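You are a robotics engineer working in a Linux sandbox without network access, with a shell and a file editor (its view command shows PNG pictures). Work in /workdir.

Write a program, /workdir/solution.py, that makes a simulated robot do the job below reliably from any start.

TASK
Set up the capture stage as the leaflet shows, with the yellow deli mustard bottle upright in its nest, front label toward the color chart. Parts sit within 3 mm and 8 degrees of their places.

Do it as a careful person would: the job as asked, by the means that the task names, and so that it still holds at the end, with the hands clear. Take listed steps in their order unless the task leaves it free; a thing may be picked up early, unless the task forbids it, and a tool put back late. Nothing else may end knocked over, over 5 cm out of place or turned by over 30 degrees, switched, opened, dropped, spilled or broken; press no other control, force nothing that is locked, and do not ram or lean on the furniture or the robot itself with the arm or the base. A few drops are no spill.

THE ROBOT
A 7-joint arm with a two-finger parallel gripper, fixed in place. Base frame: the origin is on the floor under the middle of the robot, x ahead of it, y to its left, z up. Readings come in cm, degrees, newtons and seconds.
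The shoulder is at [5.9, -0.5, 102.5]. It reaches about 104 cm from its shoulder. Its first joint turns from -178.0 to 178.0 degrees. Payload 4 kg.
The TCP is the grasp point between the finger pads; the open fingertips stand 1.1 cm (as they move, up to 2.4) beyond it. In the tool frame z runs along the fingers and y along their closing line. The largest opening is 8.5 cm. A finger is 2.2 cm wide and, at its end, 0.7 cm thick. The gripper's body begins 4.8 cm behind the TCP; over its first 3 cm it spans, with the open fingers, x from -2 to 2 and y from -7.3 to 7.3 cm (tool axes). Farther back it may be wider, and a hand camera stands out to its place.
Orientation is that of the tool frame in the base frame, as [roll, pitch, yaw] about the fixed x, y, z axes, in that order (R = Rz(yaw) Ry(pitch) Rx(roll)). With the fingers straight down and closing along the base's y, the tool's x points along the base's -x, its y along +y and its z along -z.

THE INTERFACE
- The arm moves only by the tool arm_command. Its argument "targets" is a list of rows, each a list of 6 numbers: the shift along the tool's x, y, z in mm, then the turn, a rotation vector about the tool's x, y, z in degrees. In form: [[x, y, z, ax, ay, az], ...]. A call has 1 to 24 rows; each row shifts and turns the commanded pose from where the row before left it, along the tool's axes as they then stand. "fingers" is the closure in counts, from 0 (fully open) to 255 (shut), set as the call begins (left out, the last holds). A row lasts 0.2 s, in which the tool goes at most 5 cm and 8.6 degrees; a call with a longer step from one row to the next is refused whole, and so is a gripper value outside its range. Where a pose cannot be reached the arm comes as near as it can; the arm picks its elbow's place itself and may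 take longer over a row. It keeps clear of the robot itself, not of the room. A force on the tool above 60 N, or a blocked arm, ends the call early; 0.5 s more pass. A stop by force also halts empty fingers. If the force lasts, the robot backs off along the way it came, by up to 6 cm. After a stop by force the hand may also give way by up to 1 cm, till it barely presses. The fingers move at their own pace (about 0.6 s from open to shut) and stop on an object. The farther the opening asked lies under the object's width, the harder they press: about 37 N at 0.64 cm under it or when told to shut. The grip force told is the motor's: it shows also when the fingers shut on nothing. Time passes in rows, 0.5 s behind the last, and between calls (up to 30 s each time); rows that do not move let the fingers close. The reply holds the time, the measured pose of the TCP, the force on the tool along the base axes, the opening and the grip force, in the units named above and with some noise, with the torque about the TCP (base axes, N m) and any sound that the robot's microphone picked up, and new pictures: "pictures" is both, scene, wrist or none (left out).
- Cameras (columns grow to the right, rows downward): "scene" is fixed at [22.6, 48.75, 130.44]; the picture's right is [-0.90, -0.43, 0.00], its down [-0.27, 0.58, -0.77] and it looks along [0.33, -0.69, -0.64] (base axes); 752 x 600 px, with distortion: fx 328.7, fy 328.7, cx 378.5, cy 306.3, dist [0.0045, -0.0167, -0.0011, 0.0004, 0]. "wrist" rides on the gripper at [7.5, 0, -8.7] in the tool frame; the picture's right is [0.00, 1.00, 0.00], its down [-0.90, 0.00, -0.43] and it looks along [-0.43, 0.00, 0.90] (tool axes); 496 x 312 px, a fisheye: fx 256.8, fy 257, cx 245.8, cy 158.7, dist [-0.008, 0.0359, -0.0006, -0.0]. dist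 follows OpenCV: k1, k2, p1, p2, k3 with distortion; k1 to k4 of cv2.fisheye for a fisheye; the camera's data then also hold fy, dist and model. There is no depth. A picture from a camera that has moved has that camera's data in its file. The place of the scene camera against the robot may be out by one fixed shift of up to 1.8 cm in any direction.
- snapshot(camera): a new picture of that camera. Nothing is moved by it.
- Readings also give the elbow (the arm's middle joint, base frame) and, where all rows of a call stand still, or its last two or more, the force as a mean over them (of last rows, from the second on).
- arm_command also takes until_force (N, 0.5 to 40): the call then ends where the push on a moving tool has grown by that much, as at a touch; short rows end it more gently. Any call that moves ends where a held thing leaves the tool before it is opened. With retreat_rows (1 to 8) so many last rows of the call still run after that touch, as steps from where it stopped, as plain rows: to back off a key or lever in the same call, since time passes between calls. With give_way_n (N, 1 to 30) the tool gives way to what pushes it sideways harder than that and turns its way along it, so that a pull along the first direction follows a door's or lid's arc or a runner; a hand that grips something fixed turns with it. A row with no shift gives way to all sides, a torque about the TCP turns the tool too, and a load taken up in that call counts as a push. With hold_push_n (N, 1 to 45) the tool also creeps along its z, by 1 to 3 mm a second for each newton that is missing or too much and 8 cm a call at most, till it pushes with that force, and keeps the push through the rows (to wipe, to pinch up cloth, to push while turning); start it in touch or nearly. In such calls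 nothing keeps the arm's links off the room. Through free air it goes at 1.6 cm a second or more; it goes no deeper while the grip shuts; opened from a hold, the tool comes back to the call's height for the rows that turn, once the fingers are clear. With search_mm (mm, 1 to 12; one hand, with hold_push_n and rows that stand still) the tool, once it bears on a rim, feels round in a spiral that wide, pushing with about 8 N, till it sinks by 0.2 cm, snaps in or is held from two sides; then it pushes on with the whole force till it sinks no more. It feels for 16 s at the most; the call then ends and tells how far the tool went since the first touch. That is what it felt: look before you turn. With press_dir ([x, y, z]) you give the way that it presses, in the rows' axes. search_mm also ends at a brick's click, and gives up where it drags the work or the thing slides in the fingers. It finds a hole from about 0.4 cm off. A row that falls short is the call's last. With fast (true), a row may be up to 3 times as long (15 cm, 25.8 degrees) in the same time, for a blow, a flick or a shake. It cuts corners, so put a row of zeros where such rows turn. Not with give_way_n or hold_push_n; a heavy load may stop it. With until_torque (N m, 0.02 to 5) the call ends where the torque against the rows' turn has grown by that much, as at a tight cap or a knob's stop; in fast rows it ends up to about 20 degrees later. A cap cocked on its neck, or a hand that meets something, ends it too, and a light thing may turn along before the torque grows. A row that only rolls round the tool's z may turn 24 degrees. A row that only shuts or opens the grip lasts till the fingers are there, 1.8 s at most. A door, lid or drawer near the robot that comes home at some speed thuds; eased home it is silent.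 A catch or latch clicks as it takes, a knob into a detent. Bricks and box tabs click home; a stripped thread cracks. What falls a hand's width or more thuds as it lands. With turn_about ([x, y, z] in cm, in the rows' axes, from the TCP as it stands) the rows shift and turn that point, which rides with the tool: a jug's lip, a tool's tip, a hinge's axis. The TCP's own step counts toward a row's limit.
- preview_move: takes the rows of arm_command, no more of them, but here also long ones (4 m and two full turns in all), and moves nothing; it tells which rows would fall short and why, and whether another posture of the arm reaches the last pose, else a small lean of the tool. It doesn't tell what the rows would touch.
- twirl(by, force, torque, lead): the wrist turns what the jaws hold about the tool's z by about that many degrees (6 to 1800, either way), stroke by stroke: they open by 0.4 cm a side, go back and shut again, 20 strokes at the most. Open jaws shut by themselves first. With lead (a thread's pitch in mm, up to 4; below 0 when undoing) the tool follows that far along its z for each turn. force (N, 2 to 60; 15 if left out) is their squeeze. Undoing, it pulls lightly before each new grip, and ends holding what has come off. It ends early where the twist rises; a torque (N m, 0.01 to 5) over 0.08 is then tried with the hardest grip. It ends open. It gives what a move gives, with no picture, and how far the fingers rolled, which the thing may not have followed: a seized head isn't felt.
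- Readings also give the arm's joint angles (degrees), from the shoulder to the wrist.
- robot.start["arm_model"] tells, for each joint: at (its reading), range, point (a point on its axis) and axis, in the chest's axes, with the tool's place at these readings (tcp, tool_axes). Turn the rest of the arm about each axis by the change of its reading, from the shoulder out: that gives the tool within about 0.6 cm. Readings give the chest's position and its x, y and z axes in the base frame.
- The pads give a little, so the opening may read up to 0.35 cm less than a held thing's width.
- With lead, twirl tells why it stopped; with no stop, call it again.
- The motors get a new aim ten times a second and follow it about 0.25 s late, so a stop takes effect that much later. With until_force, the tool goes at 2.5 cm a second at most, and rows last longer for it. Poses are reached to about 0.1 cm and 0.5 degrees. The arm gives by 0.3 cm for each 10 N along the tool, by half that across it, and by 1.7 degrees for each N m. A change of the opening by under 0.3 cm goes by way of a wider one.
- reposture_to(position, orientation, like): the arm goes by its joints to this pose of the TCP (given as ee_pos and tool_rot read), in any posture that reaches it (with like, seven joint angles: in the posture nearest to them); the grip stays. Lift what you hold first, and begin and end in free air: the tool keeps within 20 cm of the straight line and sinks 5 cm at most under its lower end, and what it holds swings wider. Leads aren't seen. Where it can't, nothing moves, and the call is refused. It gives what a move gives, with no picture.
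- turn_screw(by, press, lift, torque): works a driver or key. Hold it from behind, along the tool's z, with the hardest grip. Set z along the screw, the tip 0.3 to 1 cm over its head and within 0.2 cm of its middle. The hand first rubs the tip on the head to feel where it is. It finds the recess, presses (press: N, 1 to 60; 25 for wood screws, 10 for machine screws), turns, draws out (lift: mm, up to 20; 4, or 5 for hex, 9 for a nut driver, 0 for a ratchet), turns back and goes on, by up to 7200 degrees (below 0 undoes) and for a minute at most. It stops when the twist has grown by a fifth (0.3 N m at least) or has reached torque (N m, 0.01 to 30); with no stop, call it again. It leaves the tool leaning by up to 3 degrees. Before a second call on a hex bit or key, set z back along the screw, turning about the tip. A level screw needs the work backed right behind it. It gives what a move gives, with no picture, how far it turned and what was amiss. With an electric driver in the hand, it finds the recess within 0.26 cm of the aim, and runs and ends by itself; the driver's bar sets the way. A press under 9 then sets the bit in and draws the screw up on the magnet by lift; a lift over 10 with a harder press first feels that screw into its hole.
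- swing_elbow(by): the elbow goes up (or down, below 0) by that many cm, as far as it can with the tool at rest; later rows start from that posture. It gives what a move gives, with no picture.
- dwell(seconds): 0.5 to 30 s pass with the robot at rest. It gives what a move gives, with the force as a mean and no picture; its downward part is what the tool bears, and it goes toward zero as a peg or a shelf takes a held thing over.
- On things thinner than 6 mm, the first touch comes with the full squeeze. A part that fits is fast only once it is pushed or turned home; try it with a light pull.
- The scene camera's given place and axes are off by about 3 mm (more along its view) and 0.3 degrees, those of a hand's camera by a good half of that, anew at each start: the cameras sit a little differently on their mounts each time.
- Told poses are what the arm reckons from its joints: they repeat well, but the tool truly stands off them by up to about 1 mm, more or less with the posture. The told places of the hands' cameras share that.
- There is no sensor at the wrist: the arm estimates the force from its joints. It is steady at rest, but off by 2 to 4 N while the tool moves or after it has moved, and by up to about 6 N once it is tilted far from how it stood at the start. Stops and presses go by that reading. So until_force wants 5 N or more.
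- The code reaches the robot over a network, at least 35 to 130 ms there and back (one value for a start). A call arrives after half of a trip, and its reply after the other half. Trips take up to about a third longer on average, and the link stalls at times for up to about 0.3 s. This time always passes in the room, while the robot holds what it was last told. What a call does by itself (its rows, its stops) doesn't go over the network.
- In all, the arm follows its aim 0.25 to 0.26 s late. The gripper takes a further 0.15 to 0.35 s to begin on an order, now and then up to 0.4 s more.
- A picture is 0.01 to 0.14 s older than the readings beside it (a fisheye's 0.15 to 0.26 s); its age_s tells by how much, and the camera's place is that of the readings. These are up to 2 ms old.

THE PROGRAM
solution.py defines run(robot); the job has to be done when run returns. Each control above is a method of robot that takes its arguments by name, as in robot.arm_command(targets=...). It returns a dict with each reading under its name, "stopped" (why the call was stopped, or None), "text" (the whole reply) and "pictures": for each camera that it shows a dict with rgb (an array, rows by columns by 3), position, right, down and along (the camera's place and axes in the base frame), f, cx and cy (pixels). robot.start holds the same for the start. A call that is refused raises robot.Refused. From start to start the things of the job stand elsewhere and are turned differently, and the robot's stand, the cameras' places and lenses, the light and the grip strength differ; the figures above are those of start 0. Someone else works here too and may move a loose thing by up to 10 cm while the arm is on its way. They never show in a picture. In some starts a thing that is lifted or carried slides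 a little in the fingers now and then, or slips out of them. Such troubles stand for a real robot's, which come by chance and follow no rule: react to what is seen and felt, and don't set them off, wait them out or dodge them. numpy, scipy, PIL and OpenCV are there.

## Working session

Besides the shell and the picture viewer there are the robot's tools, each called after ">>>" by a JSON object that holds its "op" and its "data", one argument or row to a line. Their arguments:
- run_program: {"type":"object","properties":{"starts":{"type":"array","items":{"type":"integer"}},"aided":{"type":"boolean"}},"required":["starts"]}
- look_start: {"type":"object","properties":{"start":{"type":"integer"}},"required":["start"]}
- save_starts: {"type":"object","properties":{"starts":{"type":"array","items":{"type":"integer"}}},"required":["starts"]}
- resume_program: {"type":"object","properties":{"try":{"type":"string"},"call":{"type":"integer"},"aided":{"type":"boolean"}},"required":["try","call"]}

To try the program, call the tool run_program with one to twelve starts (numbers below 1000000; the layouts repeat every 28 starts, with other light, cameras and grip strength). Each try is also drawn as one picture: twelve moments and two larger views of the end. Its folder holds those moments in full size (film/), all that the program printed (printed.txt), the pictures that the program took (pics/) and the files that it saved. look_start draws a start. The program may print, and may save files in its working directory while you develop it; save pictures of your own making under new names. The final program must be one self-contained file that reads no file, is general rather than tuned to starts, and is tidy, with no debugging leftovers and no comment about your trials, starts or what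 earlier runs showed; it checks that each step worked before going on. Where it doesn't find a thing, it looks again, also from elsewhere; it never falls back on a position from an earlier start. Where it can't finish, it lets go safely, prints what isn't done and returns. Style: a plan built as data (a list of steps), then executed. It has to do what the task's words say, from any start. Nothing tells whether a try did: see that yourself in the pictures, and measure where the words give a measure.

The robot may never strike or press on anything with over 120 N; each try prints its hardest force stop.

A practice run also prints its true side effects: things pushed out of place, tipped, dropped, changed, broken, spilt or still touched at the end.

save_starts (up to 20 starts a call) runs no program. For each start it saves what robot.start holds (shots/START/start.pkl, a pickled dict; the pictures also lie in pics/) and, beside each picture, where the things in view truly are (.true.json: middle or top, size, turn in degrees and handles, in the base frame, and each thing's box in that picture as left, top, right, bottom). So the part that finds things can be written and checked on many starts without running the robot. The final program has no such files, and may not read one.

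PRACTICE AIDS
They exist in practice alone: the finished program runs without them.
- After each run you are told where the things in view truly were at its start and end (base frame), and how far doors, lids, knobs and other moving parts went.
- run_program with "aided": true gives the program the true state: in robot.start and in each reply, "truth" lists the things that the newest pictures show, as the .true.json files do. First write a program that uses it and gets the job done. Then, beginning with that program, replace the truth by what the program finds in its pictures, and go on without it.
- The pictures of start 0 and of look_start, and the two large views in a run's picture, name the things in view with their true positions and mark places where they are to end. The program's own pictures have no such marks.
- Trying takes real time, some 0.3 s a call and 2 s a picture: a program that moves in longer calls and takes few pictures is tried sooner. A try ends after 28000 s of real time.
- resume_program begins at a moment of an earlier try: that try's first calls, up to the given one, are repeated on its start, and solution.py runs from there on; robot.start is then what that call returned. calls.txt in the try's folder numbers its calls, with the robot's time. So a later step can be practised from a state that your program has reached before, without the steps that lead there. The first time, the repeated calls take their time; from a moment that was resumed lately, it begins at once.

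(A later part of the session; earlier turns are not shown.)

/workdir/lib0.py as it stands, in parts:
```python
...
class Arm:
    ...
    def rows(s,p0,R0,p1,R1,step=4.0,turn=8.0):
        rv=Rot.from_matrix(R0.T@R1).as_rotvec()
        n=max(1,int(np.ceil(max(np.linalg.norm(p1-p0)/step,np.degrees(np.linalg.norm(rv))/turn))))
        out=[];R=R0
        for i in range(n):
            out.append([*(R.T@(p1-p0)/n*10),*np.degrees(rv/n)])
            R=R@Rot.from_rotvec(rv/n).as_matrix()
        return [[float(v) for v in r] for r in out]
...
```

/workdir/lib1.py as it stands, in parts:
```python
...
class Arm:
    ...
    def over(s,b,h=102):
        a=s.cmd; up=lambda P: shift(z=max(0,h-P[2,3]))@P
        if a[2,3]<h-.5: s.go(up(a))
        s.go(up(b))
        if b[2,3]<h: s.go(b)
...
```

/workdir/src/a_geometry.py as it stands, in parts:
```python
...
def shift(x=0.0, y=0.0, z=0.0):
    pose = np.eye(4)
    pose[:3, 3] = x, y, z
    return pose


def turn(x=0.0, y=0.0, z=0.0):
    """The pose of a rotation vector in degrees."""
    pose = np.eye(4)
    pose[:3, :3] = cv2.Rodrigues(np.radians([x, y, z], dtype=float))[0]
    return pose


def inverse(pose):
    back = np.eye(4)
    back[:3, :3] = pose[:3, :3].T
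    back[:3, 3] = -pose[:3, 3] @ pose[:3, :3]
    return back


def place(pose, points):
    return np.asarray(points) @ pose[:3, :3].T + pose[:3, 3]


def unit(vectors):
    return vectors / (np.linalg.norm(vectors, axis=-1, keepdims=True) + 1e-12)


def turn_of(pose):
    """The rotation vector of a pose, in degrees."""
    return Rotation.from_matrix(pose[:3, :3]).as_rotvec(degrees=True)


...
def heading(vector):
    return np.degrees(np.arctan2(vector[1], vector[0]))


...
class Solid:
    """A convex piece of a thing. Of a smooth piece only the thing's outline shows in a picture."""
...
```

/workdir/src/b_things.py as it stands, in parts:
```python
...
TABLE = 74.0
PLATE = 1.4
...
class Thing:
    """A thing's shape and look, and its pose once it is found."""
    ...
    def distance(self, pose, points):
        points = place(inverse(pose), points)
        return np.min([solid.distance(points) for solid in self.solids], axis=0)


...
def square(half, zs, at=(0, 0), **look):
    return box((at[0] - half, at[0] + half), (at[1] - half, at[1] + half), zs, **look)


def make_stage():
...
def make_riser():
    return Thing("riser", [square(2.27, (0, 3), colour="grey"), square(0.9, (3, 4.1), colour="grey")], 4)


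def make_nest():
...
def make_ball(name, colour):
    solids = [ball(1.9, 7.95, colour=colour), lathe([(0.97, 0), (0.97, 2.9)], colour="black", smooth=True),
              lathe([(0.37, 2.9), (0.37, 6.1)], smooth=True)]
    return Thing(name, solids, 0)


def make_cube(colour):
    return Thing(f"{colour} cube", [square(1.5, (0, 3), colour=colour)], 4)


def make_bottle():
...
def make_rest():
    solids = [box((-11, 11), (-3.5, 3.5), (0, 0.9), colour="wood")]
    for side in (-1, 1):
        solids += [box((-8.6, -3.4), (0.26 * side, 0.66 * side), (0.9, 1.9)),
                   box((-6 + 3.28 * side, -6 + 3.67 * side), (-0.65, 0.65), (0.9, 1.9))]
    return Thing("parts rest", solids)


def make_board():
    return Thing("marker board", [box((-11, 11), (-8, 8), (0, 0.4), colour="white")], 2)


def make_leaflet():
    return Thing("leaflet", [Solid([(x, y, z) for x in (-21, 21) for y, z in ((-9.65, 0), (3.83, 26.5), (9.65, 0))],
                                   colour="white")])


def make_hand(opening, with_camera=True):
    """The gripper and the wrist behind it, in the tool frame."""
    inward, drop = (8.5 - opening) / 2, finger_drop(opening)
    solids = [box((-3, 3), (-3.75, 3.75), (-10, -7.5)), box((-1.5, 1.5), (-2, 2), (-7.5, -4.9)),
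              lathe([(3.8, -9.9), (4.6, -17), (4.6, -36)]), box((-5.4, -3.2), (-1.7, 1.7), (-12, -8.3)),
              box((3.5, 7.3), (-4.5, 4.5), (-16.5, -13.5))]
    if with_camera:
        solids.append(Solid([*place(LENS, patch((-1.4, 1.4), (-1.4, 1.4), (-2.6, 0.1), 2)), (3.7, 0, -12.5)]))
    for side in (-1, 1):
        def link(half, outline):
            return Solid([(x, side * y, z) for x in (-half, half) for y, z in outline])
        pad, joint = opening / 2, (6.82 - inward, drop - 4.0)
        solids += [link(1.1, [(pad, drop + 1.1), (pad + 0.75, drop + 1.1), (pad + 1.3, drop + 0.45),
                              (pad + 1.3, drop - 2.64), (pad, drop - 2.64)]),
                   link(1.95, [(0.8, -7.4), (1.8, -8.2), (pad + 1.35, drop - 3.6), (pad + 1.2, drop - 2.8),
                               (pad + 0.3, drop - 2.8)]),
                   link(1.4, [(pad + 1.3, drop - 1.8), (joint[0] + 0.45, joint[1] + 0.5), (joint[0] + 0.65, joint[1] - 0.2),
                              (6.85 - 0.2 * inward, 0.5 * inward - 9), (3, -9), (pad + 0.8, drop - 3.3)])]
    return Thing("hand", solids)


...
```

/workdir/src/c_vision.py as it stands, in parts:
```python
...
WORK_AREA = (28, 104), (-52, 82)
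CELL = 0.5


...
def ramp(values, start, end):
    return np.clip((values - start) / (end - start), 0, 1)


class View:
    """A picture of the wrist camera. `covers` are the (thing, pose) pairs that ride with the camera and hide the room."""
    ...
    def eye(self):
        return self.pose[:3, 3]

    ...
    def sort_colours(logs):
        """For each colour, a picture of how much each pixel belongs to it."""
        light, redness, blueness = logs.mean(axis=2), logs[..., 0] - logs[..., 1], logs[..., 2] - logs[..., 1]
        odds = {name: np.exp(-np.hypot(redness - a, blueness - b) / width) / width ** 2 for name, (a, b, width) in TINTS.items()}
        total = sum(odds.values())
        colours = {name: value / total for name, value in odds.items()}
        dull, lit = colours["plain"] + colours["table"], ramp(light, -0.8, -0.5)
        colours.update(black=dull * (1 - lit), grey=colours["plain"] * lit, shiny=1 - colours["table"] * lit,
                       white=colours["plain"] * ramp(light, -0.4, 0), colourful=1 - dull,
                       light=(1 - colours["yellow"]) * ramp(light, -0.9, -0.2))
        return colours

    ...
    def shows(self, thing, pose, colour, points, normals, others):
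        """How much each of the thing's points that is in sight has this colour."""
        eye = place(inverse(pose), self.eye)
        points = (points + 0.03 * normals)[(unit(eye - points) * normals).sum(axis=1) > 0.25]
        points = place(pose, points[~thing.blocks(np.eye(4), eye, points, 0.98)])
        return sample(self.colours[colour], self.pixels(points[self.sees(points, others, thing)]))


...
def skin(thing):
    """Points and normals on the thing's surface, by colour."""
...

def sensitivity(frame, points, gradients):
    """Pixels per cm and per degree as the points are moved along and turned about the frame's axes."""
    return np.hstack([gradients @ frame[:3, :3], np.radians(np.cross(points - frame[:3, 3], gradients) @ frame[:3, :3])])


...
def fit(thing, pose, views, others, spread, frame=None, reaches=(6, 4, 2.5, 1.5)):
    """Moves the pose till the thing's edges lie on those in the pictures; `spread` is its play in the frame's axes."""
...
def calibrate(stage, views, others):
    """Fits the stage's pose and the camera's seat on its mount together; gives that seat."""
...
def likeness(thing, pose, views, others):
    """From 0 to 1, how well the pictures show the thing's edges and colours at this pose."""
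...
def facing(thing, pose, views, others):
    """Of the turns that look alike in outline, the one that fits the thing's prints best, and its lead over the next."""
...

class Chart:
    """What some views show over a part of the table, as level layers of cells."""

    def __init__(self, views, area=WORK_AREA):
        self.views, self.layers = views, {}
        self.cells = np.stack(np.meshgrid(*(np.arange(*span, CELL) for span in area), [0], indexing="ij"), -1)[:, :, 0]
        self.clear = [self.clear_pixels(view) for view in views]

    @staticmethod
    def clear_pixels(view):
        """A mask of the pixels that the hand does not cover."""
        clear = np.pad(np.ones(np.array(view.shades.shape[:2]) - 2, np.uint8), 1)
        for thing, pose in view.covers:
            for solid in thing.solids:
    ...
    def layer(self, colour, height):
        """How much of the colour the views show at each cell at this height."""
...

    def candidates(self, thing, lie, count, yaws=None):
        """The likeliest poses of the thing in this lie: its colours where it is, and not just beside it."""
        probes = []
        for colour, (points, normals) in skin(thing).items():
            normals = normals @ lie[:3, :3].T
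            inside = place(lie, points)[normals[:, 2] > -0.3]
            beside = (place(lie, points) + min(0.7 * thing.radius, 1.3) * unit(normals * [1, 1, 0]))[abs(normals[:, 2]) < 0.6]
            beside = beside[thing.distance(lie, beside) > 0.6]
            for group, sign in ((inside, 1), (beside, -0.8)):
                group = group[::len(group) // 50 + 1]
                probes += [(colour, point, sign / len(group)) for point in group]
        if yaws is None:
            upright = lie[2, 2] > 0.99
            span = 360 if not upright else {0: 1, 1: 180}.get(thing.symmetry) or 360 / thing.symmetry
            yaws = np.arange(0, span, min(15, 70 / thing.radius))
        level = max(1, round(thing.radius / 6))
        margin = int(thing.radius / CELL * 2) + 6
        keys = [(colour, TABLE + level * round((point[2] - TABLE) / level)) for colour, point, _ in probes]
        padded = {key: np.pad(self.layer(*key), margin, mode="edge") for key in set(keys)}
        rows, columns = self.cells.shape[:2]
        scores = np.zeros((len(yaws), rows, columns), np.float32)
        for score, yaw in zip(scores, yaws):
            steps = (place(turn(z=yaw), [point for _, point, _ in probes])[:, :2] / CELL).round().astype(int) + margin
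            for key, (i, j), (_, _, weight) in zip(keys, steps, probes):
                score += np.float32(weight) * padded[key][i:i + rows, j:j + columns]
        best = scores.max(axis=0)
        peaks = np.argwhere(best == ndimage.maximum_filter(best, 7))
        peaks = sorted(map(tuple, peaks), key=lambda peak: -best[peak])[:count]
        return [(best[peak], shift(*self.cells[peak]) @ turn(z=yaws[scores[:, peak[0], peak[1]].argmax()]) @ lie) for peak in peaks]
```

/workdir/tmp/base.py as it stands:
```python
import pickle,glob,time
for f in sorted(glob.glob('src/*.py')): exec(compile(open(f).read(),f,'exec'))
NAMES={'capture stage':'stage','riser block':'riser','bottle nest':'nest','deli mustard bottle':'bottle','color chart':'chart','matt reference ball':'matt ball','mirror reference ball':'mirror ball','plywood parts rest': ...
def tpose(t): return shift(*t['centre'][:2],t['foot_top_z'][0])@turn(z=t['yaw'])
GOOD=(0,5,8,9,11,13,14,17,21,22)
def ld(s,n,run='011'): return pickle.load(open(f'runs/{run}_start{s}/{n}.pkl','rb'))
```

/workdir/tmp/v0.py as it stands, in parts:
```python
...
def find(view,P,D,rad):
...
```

```bash
cd /workdir && python3 - <<'E'
s=open('src/b_things.py').read()
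a=s.index("def make_board"); b=s.index("def make_hand")
s=s[:a]+'''def make_leaflet():
    def prism(outline, **look):
        return Solid([(x, y, z) for x in (-21, 21) for y, z in outline], smooth=True, **look)
    return Thing("leaflet", [prism([(-9.65, 0), (-6.6, 6), (8.3, 6), (9.65, 0)], colour="plain"),
                             prism([(-6.6, 6), (3.83, 26.5), (8.3, 6)])])


'''+s[b:]
s=s.replace('''    return Thing("riser", [square(2.27, (0, 3), colour="grey"), square(0.9, (3, 4.1), colour="grey")], 4)''','''    return Thing("riser", [square(2.27, (0, 3), colour="grey"), square(0.9, (3, 4.1), colour="grey")], 4)''')
s=s.replace('''    return Thing(name, solids, 0)''','''    return Thing(name, solids, 0, lies=[shift(z=0.96) @ turn(y=83.3)])''')
open('src/b_things.py','w').write(s)
s=open('src/c_vision.py').read()
s=s.replace("class Chart:","class Survey:")
s=s.replace("""        self.clear = [self.clear_pixels(view) for view in views]
""","""        self.clear = [self.clear_pixels(view) for view in views]
        self.bare = self.layer("table", TABLE) > 0.6
        self.table_top = np.ones(self.bare.shape, np.uint8)
        if area == WORK_AREA:
            wide = np.argwhere(ndimage.binary_opening(self.bare, np.ones((7, 7))))[:, ::-1].astype(np.int32)
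            self.table_top = cv2.fillConvexPoly(0 * self.table_top, cv2.convexHull(wide), 1)
""")
s=s.replace("def candidates(self, thing, lie, count, yaws=None):","def candidates(self, thing, lie, count, others, yaws=None):")
s=s.replace("""        peaks = np.argwhere(best == ndimage.maximum_filter(best, 7))
        peaks = sorted(map(tuple, peaks), key=lambda peak: -best[peak])[:count]
        return [(best[peak], shift(*self.cells[peak]) @ turn(z=yaws[scores[:, peak[0], peak[1]].argmax()]) @ lie) for peak in peaks]
""","""        peaks = np.argwhere((best == ndimage.maximum_filter(best, 7)) & (self.table_top > 0) & (best > 0.05))
        peaks = sorted(map(tuple, peaks), key=lambda peak: -best[peak])
        poses = (shift(*self.cells[i, j]) @ turn(z=yaws[scores[:, i, j].argmax()]) @ lie for i, j in peaks)
        free = (pose for pose in poses if all(other.distance(other.pose, place(pose, thing.middle)) > 0.5 for other in others))
        return list(itertools.islice(free, count))

    def best(self, thing, others, tipped=False, yaws=None):
        \"\"\"The likeness and the pose of the best find of the thing, upright or else tipped over.\"\"\"
        finds = [(0.0, None)]
        for lie in thing.lies if tipped else [np.eye(4)]:
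            for pose in self.candidates(thing, shift(z=TABLE) @ lie, 5, others, yaws):
                pose = settle(thing, pose, self.views, others)
                finds.append((likeness(thing, pose, self.views, others), pose))
                if finds[-1][0] > SURE:
                    break
        return max(finds, key=lambda find: find[0])


def settle(thing, pose, views, others):
    \"\"\"Fits the pose of a thing that rests on something.\"\"\"
    if pose[2, 2] < 0.999:
        return fit(thing, pose, views, others, np.array([1, 1, 0.3, 3, 3, 10]))
    spin = 10 if thing.symmetry else 0
    pose = fit(thing, pose, views, others, np.array([1, 1, 0.3, 0, 0, spin]))
    level = min(LEVELS, key=lambda level: abs(TABLE + level - pose[2, 3]))
    pose = shift(z=TABLE + level - pose[2, 3]) @ pose
    return fit(thing, pose, views, others, np.array([1, 1, 0, 0, 0, spin]), reaches=(2.5, 1.5))
""")
s=s.replace("CELL = 0.5\n","LEVELS = 0, 0.4, 0.9, PLATE    # the table, the marker board, the parts rest, the stage\nCELL = 0.5\nSURE = 2\n")
open('src/c_vision.py','w').write(s)
E
cat > tmp/t1.py <<'E'
exec(open('tmp/base.py').read())
import sys
def things(): return {t.name:t for t in [make_stage(),make_leaflet(),make_rest(),make_bottle()]+[make_cube(c) for c in ('red','green','blue','orange')]+[make_nest(),make_riser(),make_ball('matt ball','grey'),make_ball('mirror ball','shiny')]}
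for s in GOOD:
    th=things(); T={NAMES[k]:v for k,v in ld(s,'truth').items() if k in NAMES}; t0=time.time()
    hand=make_hand(8.5,False)
    V=[View(d['pic'],np.eye(4),[(hand,d['pose'])]) for d in (ld(s,f'sv{k}') for k in range(5))]
    C=Survey(V); o=[]; known=[]
    for n,t in th.items():
        F=[]
        for lie in [np.eye(4)]+t.lies:
            for k,p in enumerate(C.candidates(t,shift(z=TABLE)@lie,4,known,np.arange(-120,-59,4) if n=='leaflet' else None)):
                p=settle(t,p,V,known); F.append((likeness(t,p,V,known),k,p))
        F.sort(key=lambda f:-f[0]); l,k,p=F[0]; ex=''
        if t.prints: p,lead=facing(t,p,V,known); ex=f' f{lead*100:.0f}'
        t.pose=p; known.append(t)
        second=max([f[0] for f in F if np.linalg.norm(place(f[2],t.middle)-place(p,t.middle))>2.5]+[0])
        e=p[:3,3]-tpose(T[n])[:3,3]; per=360/max(t.symmetry,1); ey=(heading(p[:,0])-T[n]['yaw']+per/2)%per-per/2
        if T[n]['tilt']: e=place(p,t.middle)-T[n]['centre']
        o.append(f"{n[:4]}{'' if k==0 else '#'+str(k)} {np.hypot(*e[:2])*10:.0f}{'' if abs(e[2])<.1 else f' z{e[2]:.1f}'} {f'{ey:.0f}° ' if t.symmetry else ''}{l*100:.0f}/{second*100:.0f}{ex}")
    print(s,'|'.join(o),f'{time.time()-t0:.1f}s')
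E
python3 tmp/t1.py
```

```text
0 stag 4 0° 65/23 f51|leaf#2 5 -0° 82/39|part 4 -180° 65/32|bott 4 -2° 78/22 f12|red  4 0° 76/65|gree 3 1° 87/56|blue 4 -2° 81/0|oran 3 -1° 63/36|nest 4 1° 77/41|rise#2 576 -42° 61/45|matt 4 88/73|mirr#1 4 78/58 5.5s
5 stag 5 -1° 71/17 f73|leaf#2 5 z0.4 0° 82/11|part 5 180° 63/51|bott 3 0° 80/17 f38|red  5 2° 83/64|gree 4 -1° 86/0|blue 5 -1° 84/0|oran 4 1° 67/17|nest 5 -1° 73/34|rise 6 -0° 67/51|matt 5 88/70|mirr 5 75/44 5.6s
8 stag 4 0° 54/26 f35|leaf#2 5 -0° 78/15|part 5 180° 59/41|bott 5 z-0.4 2° 80/19 f88|red  4 1° 65/60|gree 4 1° 77/56|blue 2 -1° 82/59|oran 3 -2° 58/40|nest 4 0° 69/46|rise 5 1° 63/56|matt 5 81/56|mirr#1 7 z-0.2 52/47 6.2s
9 stag 3 -0° 59/19 f37|leaf#1 4 z0.4 -0° 80/20|part 3 180° 63/43|bott 3 -2° 77/18 f59|red  3 -2° 80/23|gree 2 -2° 84/0|blue 4 2° 76/0|oran 4 8° 61/30|nest 3 0° 78/39|rise#1 3 -1° 59/55|matt 247 68/60|mirr 244 86/63 6.1s
11 stag 3 -0° 60/15 f45|leaf 4 -0° 77/26|part 4 180° 54/39|bott 2 -1° 71/20 f66|red  3 -2° 71/20|gree 4 -1° 81/10|blue 4 2° 80/0|oran 4 -0° 57/17|nest 3 -0° 71/31|rise 3 1° 65/49|matt 165 z-0.9 65/51|mirr 159 z0.9 51/44 6.3s
13 stag 3 -0° 65/20 f40|leaf 5 0° 82/38|part 3 -180° 64/46|bott 2 1° 72/17 f88|red  2 -1° 72/9|gree 3 0° 86/46|blue 2 -1° 78/0|oran 2 -8° 66/29|nest 1 z0.4 0° 75/47|rise#2 575 z0.4 -35° 54/53|matt 2 88/57|mirr 2 58/43 6.0s
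14 stag 3 1° 73/14 f48|leaf#3 35 -8° 22/16|part 4 -180° 60/42|bott 2 -1° 81/19 f31|red  2 -1° 72/62|gree 2 0° 83/69|blue 2 -0° 83/54|oran 1 -0° 61/17|nest 2 -0° 73/45|rise 4 -1° 64/49|matt 3 86/58|mirr 4 61/43 6.1s
17 stag 1 -0° 67/14 f64|leaf#3 393 z0.4 -22° 14/6|part 1 -180° 54/38|bott 1 z-0.4 1° 88/6 f0|red  1 0° 79/44|gree 2 -1° 83/20|blue 1 2° 76/29|oran 1 -1° 69/19|nest 479 72° 44/44|rise 1 0° 80/50|matt#1 0 84/57|mirr 1 58/39 5.3s
21 stag 1 0° 58/19 f46|leaf#1 320 -14° 20/20|part 1 180° 62/31|bott#1 440 z-0.4 -70° 18/11 f25|red  1 -4° 76/19|gree 6 -44° 38/14|blue 1 -2° 82/0|oran 1 -1° 67/16|nest 1 -0° 70/48|rise 1 -1° 70/42|matt 1 89/80|mirr#1 17 z1.1 51/41 5.8s
22 stag 3 0° 76/19 f75|leaf 5 -0° 83/39|part 3 180° 63/30|bott 3 2° 83/28 f25|red  3 -4° 79/57|gree 3 -2° 85/0|blue 2 1° 75/0|oran 3 1° 76/15|nest 2 0° 72/34|rise 3 -0° 67/47|matt 3 90/61|mirr 3 64/37 5.9s
```

```bash
cd /workdir && cat > tmp/t2.py <<'E'
exec(open('tmp/base.py').read())
hand=make_hand(8.5,False); rows=[]
for s in (0,13,17,21):
    V=[View(d['pic'],np.eye(4),[(hand,d['pose'])]) for d in (ld(s,f'sv{k}') for k in range(5))]
    C=Survey(V)
    im=np.dstack([C.layer('table',TABLE),C.layer('grey',TABLE+3),C.table_top*.3])
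    im=cv2.resize((im[::-1,::-1]*255).astype(np.uint8),(550,312))
    ims=[im]
    for k in (0,4):
        v=V[k]; a=v.lens['rgb'][:,:,::-1].copy(); a[C.clear[k]==0,2]=120; ims.append(a[::-1,::-1] if 0 else a)
    rows.append(np.hstack(ims))
cv2.imwrite('tmp/a.png',np.vstack(rows))
E
python3 tmp/t2.py
```

```text
(no output)
```

View /workdir/tmp/a.png

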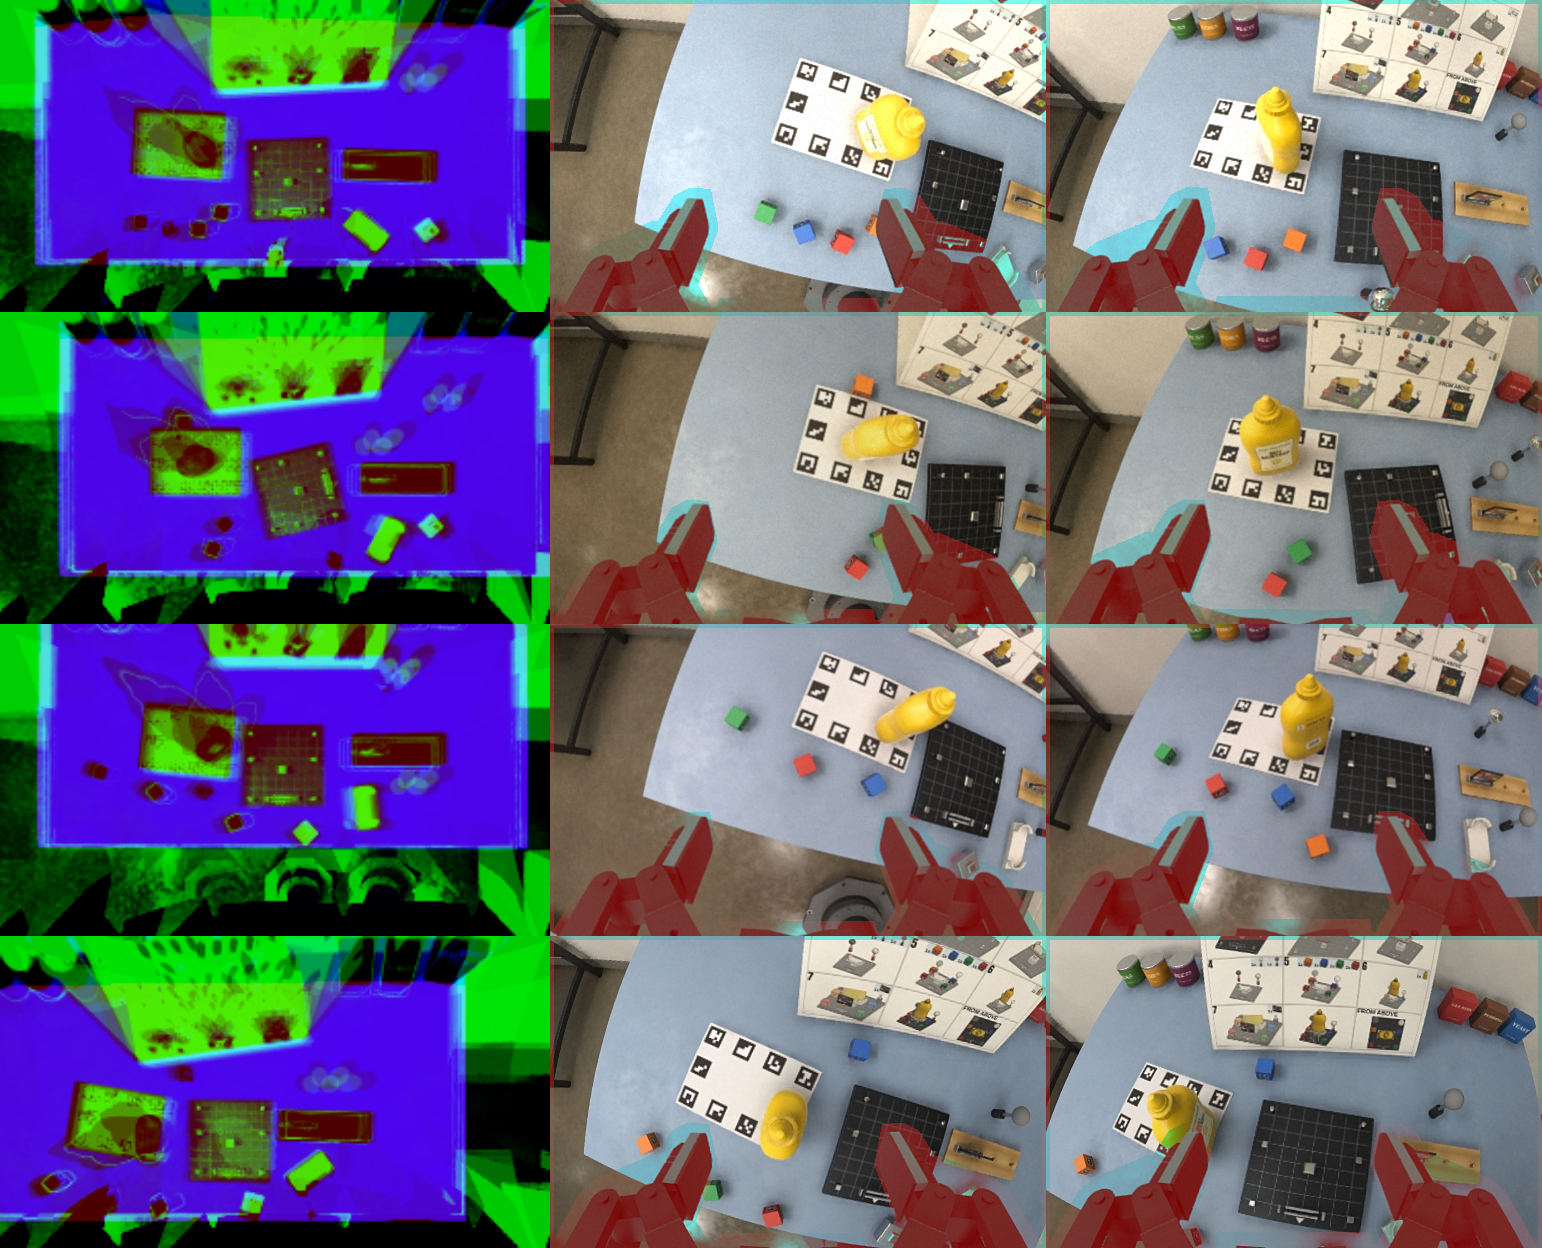

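```bash
cd /workdir && python3 - <<'E'
s=open('src/b_things.py').read()
s=s.replace('''[prism([(-9.65, 0), (-6.6, 6), (8.3, 6), (9.65, 0)], colour="plain"),
                             prism([(-6.6, 6), (3.83, 26.5), (8.3, 6)])])''','''[prism([(0, 0), (3.06, 6), (18, 6), (19.3, 0)], colour="plain"),
                             prism([(3.06, 6), (13.5, 26.5), (18, 6)])])''')
open('src/b_things.py','w').write(s)
s=open('src/c_vision.py').read()
s=s.replace("self.table_top = cv2.fillConvexPoly(0 * self.table_top, cv2.convexHull(wide), 1)","self.table_top = cv2.erode(cv2.fillConvexPoly(0 * self.table_top, cv2.convexHull(wide), 1), np.ones((7, 7)))")
s=s.replace('''        colours.update(black=dull * (1 - lit), grey=colours["plain"] * lit, shiny=1 - colours["table"] * lit,
''','''        busy = ramp(cv2.GaussianBlur(abs(light - cv2.GaussianBlur(light, (0, 0), 1.5)), (0, 0), 1.2), 0.02, 0.05)
        colours.update(black=dull * (1 - lit), grey=colours["plain"] * lit, matt=colours["plain"] * lit * (1 - busy), shiny=busy,
''')
s=s.replace("sum(axis=1) > 0.25]","sum(axis=1) > 0.4]")
s=s.replace("""            for group, sign in ((inside, 1), (beside, -0.8)):
""","""            for group, sign in ((inside, 1 / len(colours)), (beside, -0.8 / len(colours))):
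""").replace("""        probes = []
        for colour, (points, normals) in skin(thing).items():""","""        probes, colours = [], skin(thing)
        for colour, (points, normals) in colours.items():""")
s=s.replace("""        poses = (shift(*self.cells[i, j]) @ turn(z=yaws[scores[:, i, j].argmax()]) @ lie for i, j in peaks)
        free = (pose for pose in poses if all(other.distance(other.pose, place(pose, thing.middle)) > 0.5 for other in others))
""","""        finds = ((best[i, j], shift(*self.cells[i, j]) @ turn(z=yaws[scores[:, i, j].argmax()]) @ lie) for i, j in peaks)
        free = (find for find in finds if all(other.distance(other.pose, place(find[1], thing.middle)) > 0.5 for other in others))
""")
open('src/c_vision.py','w').write(s)
E
cat > tmp/t1.py <<'E'
exec(open('tmp/base.py').read())
import sys
def things(): return {t.name:t for t in [make_stage(),make_leaflet(),make_rest(),make_bottle()]+[make_cube(c) for c in ('red','green','blue','orange')]+[make_nest(),make_riser(),make_ball('matt ball','matt'),make_ball('mirror ball','shiny')]}
np.set_printoptions(suppress=True,linewidth=200)
for s in GOOD:
    th=things(); T={NAMES[k]:v for k,v in ld(s,'truth').items() if k in NAMES}; t0=time.time()
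    hand=make_hand(8.5,False)
    V=[View(d['pic'],np.eye(4),[(hand,d['pose'])]) for d in (ld(s,n) for n in 'sv0 sv1 sv2 sv3 sv4 cal1 cal3 cal0 cal2'.split())]
    VA=V; V=V[:5]
    C=Survey(V); o=[]; known=[]
    for n,t in th.items():
        F=[]
        for lie in [np.eye(4)]+t.lies:
            for k,(c,p) in enumerate(C.candidates(t,shift(z=TABLE)@lie,4,known,np.arange(-120,-59,4) if n=='leaflet' else None)):
                p=settle(t,p,V,known); F.append((likeness(t,p,V,known),k,p,c))
        F.sort(key=lambda f:-f[0]-f[3]); l,k,p,c=F[0]; ex=''
        if t.prints: p,lead=facing(t,p,V,known); ex=f' f{lead*100:.0f}'
        t.pose=p
        if n=='stage':
            for vs in (VA,VA[:5],VA[:7]):
                for v in VA: v.pose=v.told
                m=calibrate(t,vs,[]); print('  ',m[:3,3].round(2),turn_of(m).round(2),t.pose[:3,3].round(2),round(heading(t.pose[:,0]),2),end='')
            print(); p=t.pose; C=Survey(V)
        known.append(t)
        second=max([f for f in F if np.linalg.norm(place(f[2],t.middle)-place(p,t.middle))>2.5]+[(0,0,0,0)],key=lambda f:f[0]+f[3])
        tp=tpose(T[n])@shift(y=-9.65*(n=='leaflet'))
        e=p[:3,3]-tp[:3,3]; per=360/max(t.symmetry,1+(n=='parts rest')); ey=(heading(p[:,0])-T[n]['yaw']+per/2)%per-per/2
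        if T[n]['tilt']: e=place(p,t.middle)-T[n]['centre']
        o.append(f"{n[:4]}{'' if k==0 else '#'+str(k)} {np.hypot(*e[:2])*10:.0f}{'' if abs(e[2])<.1 else f' z{e[2]:.1f}'} {f'{ey:.0f}° ' if t.symmetry and abs(ey)>2 else ''}{l*100:.0f}+{c*100:.0f}/{second[0]*100:.0f}+{second[3]*100:.0f}{ex}")
    print(s,'|'.join(o))
E
python3 tmp/t1.py
```

```text
   [ 0.16 -0.15  0.02] [-0.13  0.2   0.1 ] [60.01 11.02 73.97] -87.73   [ 0.15 -0.12  0.01] [0.06 0.1  0.08] [60.12 11.13 73.96] -87.71   [ 0.15 -0.12  0.02] [-0.07  0.22  0.1 ] [60.02 11.02 73.96] -87.72
0 stag 0 65+59/22+22 f51|leaf#1 1 z0.4 80+34/37+33|part 1 66+67/44+50|bott 1 -2° 81+48/23+12 f3|red  1 78+67/39+38|gree 1 88+64/0+0|blue 2 85+65/0+0|oran 0 68+46/19+6|nest 1 77+46/41+30|rise#1 574 -42° 62+40/39+45|matt 0 81+47/46+38|mirr 1 75+44/42+44
   [ 0.23 -0.06 -0.15] [-0.23  0.2  -0.01] [68.39 16.54 74.  ] -93.5   [ 0.16  0.04 -0.13] [-0.05  0.18 -0.04] [68.43 16.65 74.01] -93.47   [ 0.2  -0.04 -0.15] [-0.21  0.24 -0.  ] [68.4  16.54 74.01] -93.5
5 stag 1 72+78/16+27 f73|leaf 1 z0.4 81+35/43+34|part 1 65+68/45+52|bott 1 87+50/16+15 f61|red  1 88+61/63+39|gree 1 89+68/0+0|blue 1 86+62/0+0|oran 1 70+45/18+7|nest 1 81+49/34+36|rise 1 72+53/51+52|matt 1 79+46/32+31|mirr 1 82+43/35+48
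   [ 0.24  0.17 -0.37] [-0.02  0.28  0.07] [55.36 18.42 73.97] -1.64   [ 0.3   0.06 -0.32] [-0.07  0.17  0.09] [55.44 18.45 73.97] -1.63   [ 0.24  0.15 -0.34] [-0.05  0.28  0.07] [55.37 18.42 73.96] -1.63
8 stag 1 53+45/26+21 f35|leaf#1 392 -4° 27+38/22+38|part 1 63+65/41+50|bott 1 78+52/18+13 f83|red  1 74+61/56+44|gree 1 80+71/13+9|blue 1 82+63/0+0|oran 1 62+36/13+10|nest 0 79+53/43+38|rise 1 69+57/45+45|matt 1 84+43/41+45|mirr 1 59+57/40+51
   [-0.01  0.28  0.06] [-0.01  0.15  0.  ] [53.1 21.7 74. ] -94.46   [-0.11  0.17  0.11] [-0.11  0.1  -0.03] [53.13 21.85 74.  ] -94.44   [0.   0.29 0.06] [-0.    0.14  0.  ] [53.09 21.71 74.  ] -94.45
9 stag 1 59+43/19+24 f37|leaf#2 1 z0.4 79+36/31+41|part 0 64+67/44+49|bott 0 -3° 76+43/21+16 f56|red  15 -4° 28+29/22+6|gree 1 -3° 88+61/0+0|blue 1 4° 80+62/0+0|oran 0 70+52/19+8|nest 0 76+50/36+38|rise#1 0 63+45/52+47|matt 1 84+28/19+35|mirr 1 74+37/50+32
   [0.13 0.24 0.01] [ 0.12  0.1  -0.23] [61.07 22.73 73.97] -91.09   [ 0.22  0.1  -0.03] [ 0.26  0.03 -0.23] [61.32 22.73 73.96] -91.02   [0.17 0.24 0.04] [ 0.12  0.04 -0.24] [61.08 22.73 73.96] -91.09
11 stag 0 60+51/46+35 f45|leaf 2 80+35/27+34|part 1 58+60/52+41|bott 4 9° 51+45/21+13 f62|red  1 -4° 75+60/20+6|gree 6 42° 39+59/10+9|blue 1 3° 88+60/0+0|oran 1 56+36/18+7|nest 1 70+54/37+28|rise 1 71+56/49+42|matt 1 60+36/42+28|mirr 1 72+46/53+38
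   [-0.05  0.3  -0.03] [ 0.19 -0.19  0.02] [59.95  9.5  74.02] 13.59   [-0.09 -0.06  0.  ] [ 0.14 -0.2   0.02] [60.27  9.55 74.01] 13.7   [-0.05  0.25  0.  ] [ 0.12 -0.19  0.02] [59.94  9.5  74.  ] 13.63
13 stag 0 65+59/20+22 f40|leaf 3 82+36/29+34|part 1 64+69/45+52|bott 1 80+53/18+15 f85|red  1 73+61/9+8|gree 0 87+65/9+10|blue 0 82+68/0+0|oran 1 -6° 70+40/20+7|nest 1 77+54/45+37|rise#3 625 -42° 54+44/50+46|matt 0 82+47/23+34|mirr 0 63+51/43+42
   [0.09 0.09 0.01] [-0.13  0.08  0.26] [61.9  18.22 73.99] 92.4   [0.1  0.07 0.  ] [0.06 0.04 0.25] [62.06 18.26 73.99] 92.43   [0.07 0.16 0.  ] [-0.03  0.12  0.26] [61.91 18.21 73.99] 92.41
14 stag 0 73+52/15+21 f48|leaf#3 33 -8° 21+30/16+31|part 1 62+66/18+22|bott 0 83+47/23+21 f33|red  0 77+59/60+39|gree 1 85+65/0+0|blue 1 87+64/0+0|oran 1 63+40/17+7|nest 0 72+53/48+29|rise 1 67+55/47+46|matt 0 83+42/20+30|mirr 1 65+47/32+41
   [ 0.07  0.21 -0.08] [ 0.15 -0.13 -0.09] [68.92 12.93 73.96] -90.11   [-0.03 -0.02 -0.09] [ 0.23 -0.03 -0.09] [69.21 12.95 73.96] -90.06   [ 0.04  0.26 -0.06] [ 0.23 -0.08 -0.08] [68.93 12.91 73.95] -90.11
17 stag 1 67+67/13+24 f64|leaf 4 87+42/43+35|part 1 59+66/38+51|bott 1 88+52/10+19 f40|red  1 84+61/41+9|gree 1 87+66/23+11|blue 1 78+66/29+10|oran 1 70+49/19+9|nest 1 82+54/47+37|rise 1 76+57/44+44|matt 1 81+42/26+30|mirr 1 69+47/51+30
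   [ 0.08 -0.05 -0.06] [-0.02  0.    0.12] [53.89 25.59 73.95] -90.93   [ 0.08 -0.07 -0.  ] [-0.03 -0.06  0.11] [53.91 25.64 73.95] -90.89   [ 0.07 -0.02 -0.06] [0.04 0.02 0.12] [53.91 25.58 73.94] -90.92
21 stag 0 58+46/19+23 f46|leaf#3 1 z0.4 77+36/26+37|part 0 62+67/34+52|bott 1 83+45/15+13 f72|red  1 -3° 80+57/13+6|gree 6 -41° 40+48/0+0|blue 0 84+70/0+0|oran 2 69+47/16+9|nest 1 72+52/48+32|rise 1 70+51/56+49|matt 0 80+44/82+26|mirr#3 148 z0.9 40+37/36+37
   [ 0.1   0.25 -0.  ] [-0.01  0.15 -0.04] [68.68 12.04 73.99] -87.77   [0.34 0.13 0.01] [0.07 0.13 0.02] [68.87 11.83 73.98] -87.82   [0.12 0.25 0.02] [-0.01  0.11 -0.05] [68.67 12.06 73.98] -87.75
22 stag 0 76+79/19+30 f75|leaf 2 84+40/37+32|part 1 65+67/42+49|bott 1 87+53/15+14 f0|red  1 -8° 80+62/26+7|gree 0 89+72/0+0|blue 1 76+63/0+0|oran 1 78+54/18+7|nest 1 78+54/39+32|rise 1 70+55/51+45|matt 0 79+46/33+32|mirr 1 66+49/47+34
```

```bash
cd /workdir && python3 - <<'E'
s=open('src/b_things.py').read()
s=s.replace('colour="grey"','colour="metal"')
open('src/b_things.py','w').write(s)
s=open('src/c_vision.py').read()
s=s.replace('grey=colours["plain"] * lit','metal=colours["plain"] * lit')
s=s.replace("""        points = (points + 0.03 * normals)[(unit(eye - points) * normals).sum(axis=1) > 0.4]
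""","""        faces_eye = (unit(eye - points) * normals).sum(axis=1) > 0.4
        points = (points + 0.03 * normals)[faces_eye & keeps_colour(colour, normals @ pose[2, :3])]
""")
s=s.replace("inside = place(lie, points)[normals[:, 2] > -0.3]","inside = place(lie, points)[(normals[:, 2] > -0.3) & keeps_colour(colour, normals[:, 2])]")
s=s.replace('''def sensitivity(''','''def keeps_colour(colour, rise):
    """Metal faces mirror the table unless their normals rise."""
    return (rise > 0.5) | (colour != "metal")


def sensitivity(''')
a=s.index("    def best(self"); b=s.index("def settle(")
s=s[:a]+'''    def best(self, thing, others, tipped=False, yaws=None):
        """The likeness and the pose of the best find of the thing."""
        finds = [(0.0, 0.0, None)]
        for lie in [np.eye(4), *thing.lies] if tipped else [np.eye(4)]:
            for score, rough in self.candidates(thing, shift(z=TABLE) @ lie, 6, others, yaws):
                if score + 0.85 < max(find[0] for find in finds):
                    break
                about = shift(*place(rough, thing.middle))
                for twist in (0, -25, 25) if thing.radius < 11 and (thing.symmetry or lie[2, 2] < 0.9) else (0,):
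                    pose = settle(thing, about @ turn(z=twist) @ inverse(about) @ rough, self.views, others)
                    like = likeness(thing, pose, self.views, others)
                    finds.append((like + score, like, pose))
                    if like < 0.2 or like > 0.75:
                        break
        return max(finds, key=lambda find: find[0])[1:]


'''+s[b:]
s=s.replace("""    pose = fit(thing, pose, views, others, np.array([1, 1, 0.3, 0, 0, spin]))
""","""    pose = fit(thing, pose, views, others, np.array([1, 1, 0, 0, 0, spin]), reaches=(16, 11, 8) if thing.radius > 20 else (6,))
    pose = fit(thing, pose, views, others, np.array([1, 1, 0.3, 0, 0, spin]), reaches=(5, 4, 2.5))
""").replace("SURE = 2\n","")
open('src/c_vision.py','w').write(s)
E
cat > tmp/t1.py <<'E'
exec(open('tmp/base.py').read())
import sys
def things(): return {t.name:t for t in [make_stage(),make_leaflet(),make_rest(),make_bottle()]+[make_cube(c) for c in ('red','green','blue','orange')]+[make_nest(),make_riser(),make_ball('matt ball','matt'),make_ball('mirror ball','shiny')]}
np.set_printoptions(suppress=True,linewidth=200)
for s in GOOD:
    th=things(); T={NAMES[k]:v for k,v in ld(s,'truth').items() if k in NAMES}; t0=time.time()
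    hand=make_hand(8.5,False)
    V=[View(d['pic'],np.eye(4),[(hand,d['pose'])]) for d in (ld(s,n) for n in 'sv0 sv1 sv2 sv3 sv4 cal1 cal3'.split())]
    VA=V; V=V[:5]
    C=Survey(V); o=[]; known=[]
    for n,t in th.items():
        l,p=C.best(t,known,True,np.arange(-120,-59,4) if n=='leaflet' else None)
        if p is None: o.append(n+' NONE'); continue
        if t.prints: p,lead=facing(t,p,V,known)
        t.pose=p
        if n=='stage': calibrate(t,VA,[]); p=t.pose; C=Survey(V)
        known.append(t)
        tp=tpose(T[n])@shift(y=-9.65*(n=='leaflet'))
        e=p[:3,3]-tp[:3,3]; per=360/max(t.symmetry,1+(n in('parts rest','bottle'))); ey=(heading(p[:,0])-T[n]['yaw']+per/2)%per-per/2
        if T[n]['tilt']: e=place(p,t.middle)-T[n]['centre']
        o.append(f"{n[:4]} {l*100:.0f}{f' e{np.hypot(*e[:2])*10:.0f}' if np.hypot(*e[:2])>.15 else ''}{'' if abs(e[2])<.1 else f' z{e[2]:.1f}'}{f' {ey:.0f}°' if t.symmetry and abs(ey)>2.5 else ''}")
    print(s,'|'.join(o),round(time.time()-t0))
E
python3 tmp/t1.py
```

```text
0 stag 65|leaf 82 e3|part 66|bott 82|red  79|gree 88|blue 85 e2|oran 68|nest 77|rise 76 e2|matt 81|mirr 73 4
5 stag 72|leaf 81 z0.4|part 65|bott 87|red  88|gree 89|blue 86|oran 71|nest 81|rise 80|matt 79|mirr 82 3
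8 stag 53|leaf 83 e2|part 63|bott 79|red  74|gree 81|blue 82|oran 62|nest 79|rise 77|matt 83|mirr 60 6
9 stag 59|leaf 79 z0.4|part 64|bott 76 -3°|red  29 e17 -18°|gree 88 -3°|blue 80 4°|oran 70|nest 76|rise 74|matt 84|mirr 73 7
11 stag 60|leaf 80 e2|part 58|bott 76 e2|red  75 -4°|gree 91|blue 88 3°|oran 55|nest 71|rise 76|matt 60|mirr 73 6
13 stag 65|leaf 82 e3|part 64|bott 79|red  74|gree 87|blue 81|oran 71 -6°|nest 78|rise 75 e2|matt 82|mirr 63 4
14 stag 73|leaf 81 z0.4|part 62|bott 84|red  77|gree 85|blue 87|oran 63|nest 71|rise 78|matt 82|mirr 65 4
17 stag 67|leaf 85 z0.4|part 60|bott 89|red  85|gree 87|blue 79|oran 71|nest 83|rise 80|matt 81|mirr 68 4
21 stag 58|leaf 78 z0.4|part 62|bott 83|red  80 -4°|gree 85|blue 82|oran 71|nest 72|rise 86|matt 80|mirr 39 e8 z0.9 5
22 stag 76|leaf 84 e2|part 65|bott 87|red  81 -4°|gree 89|blue 76|oran 78|nest 79|rise 75|matt 79|mirr 66 4
```

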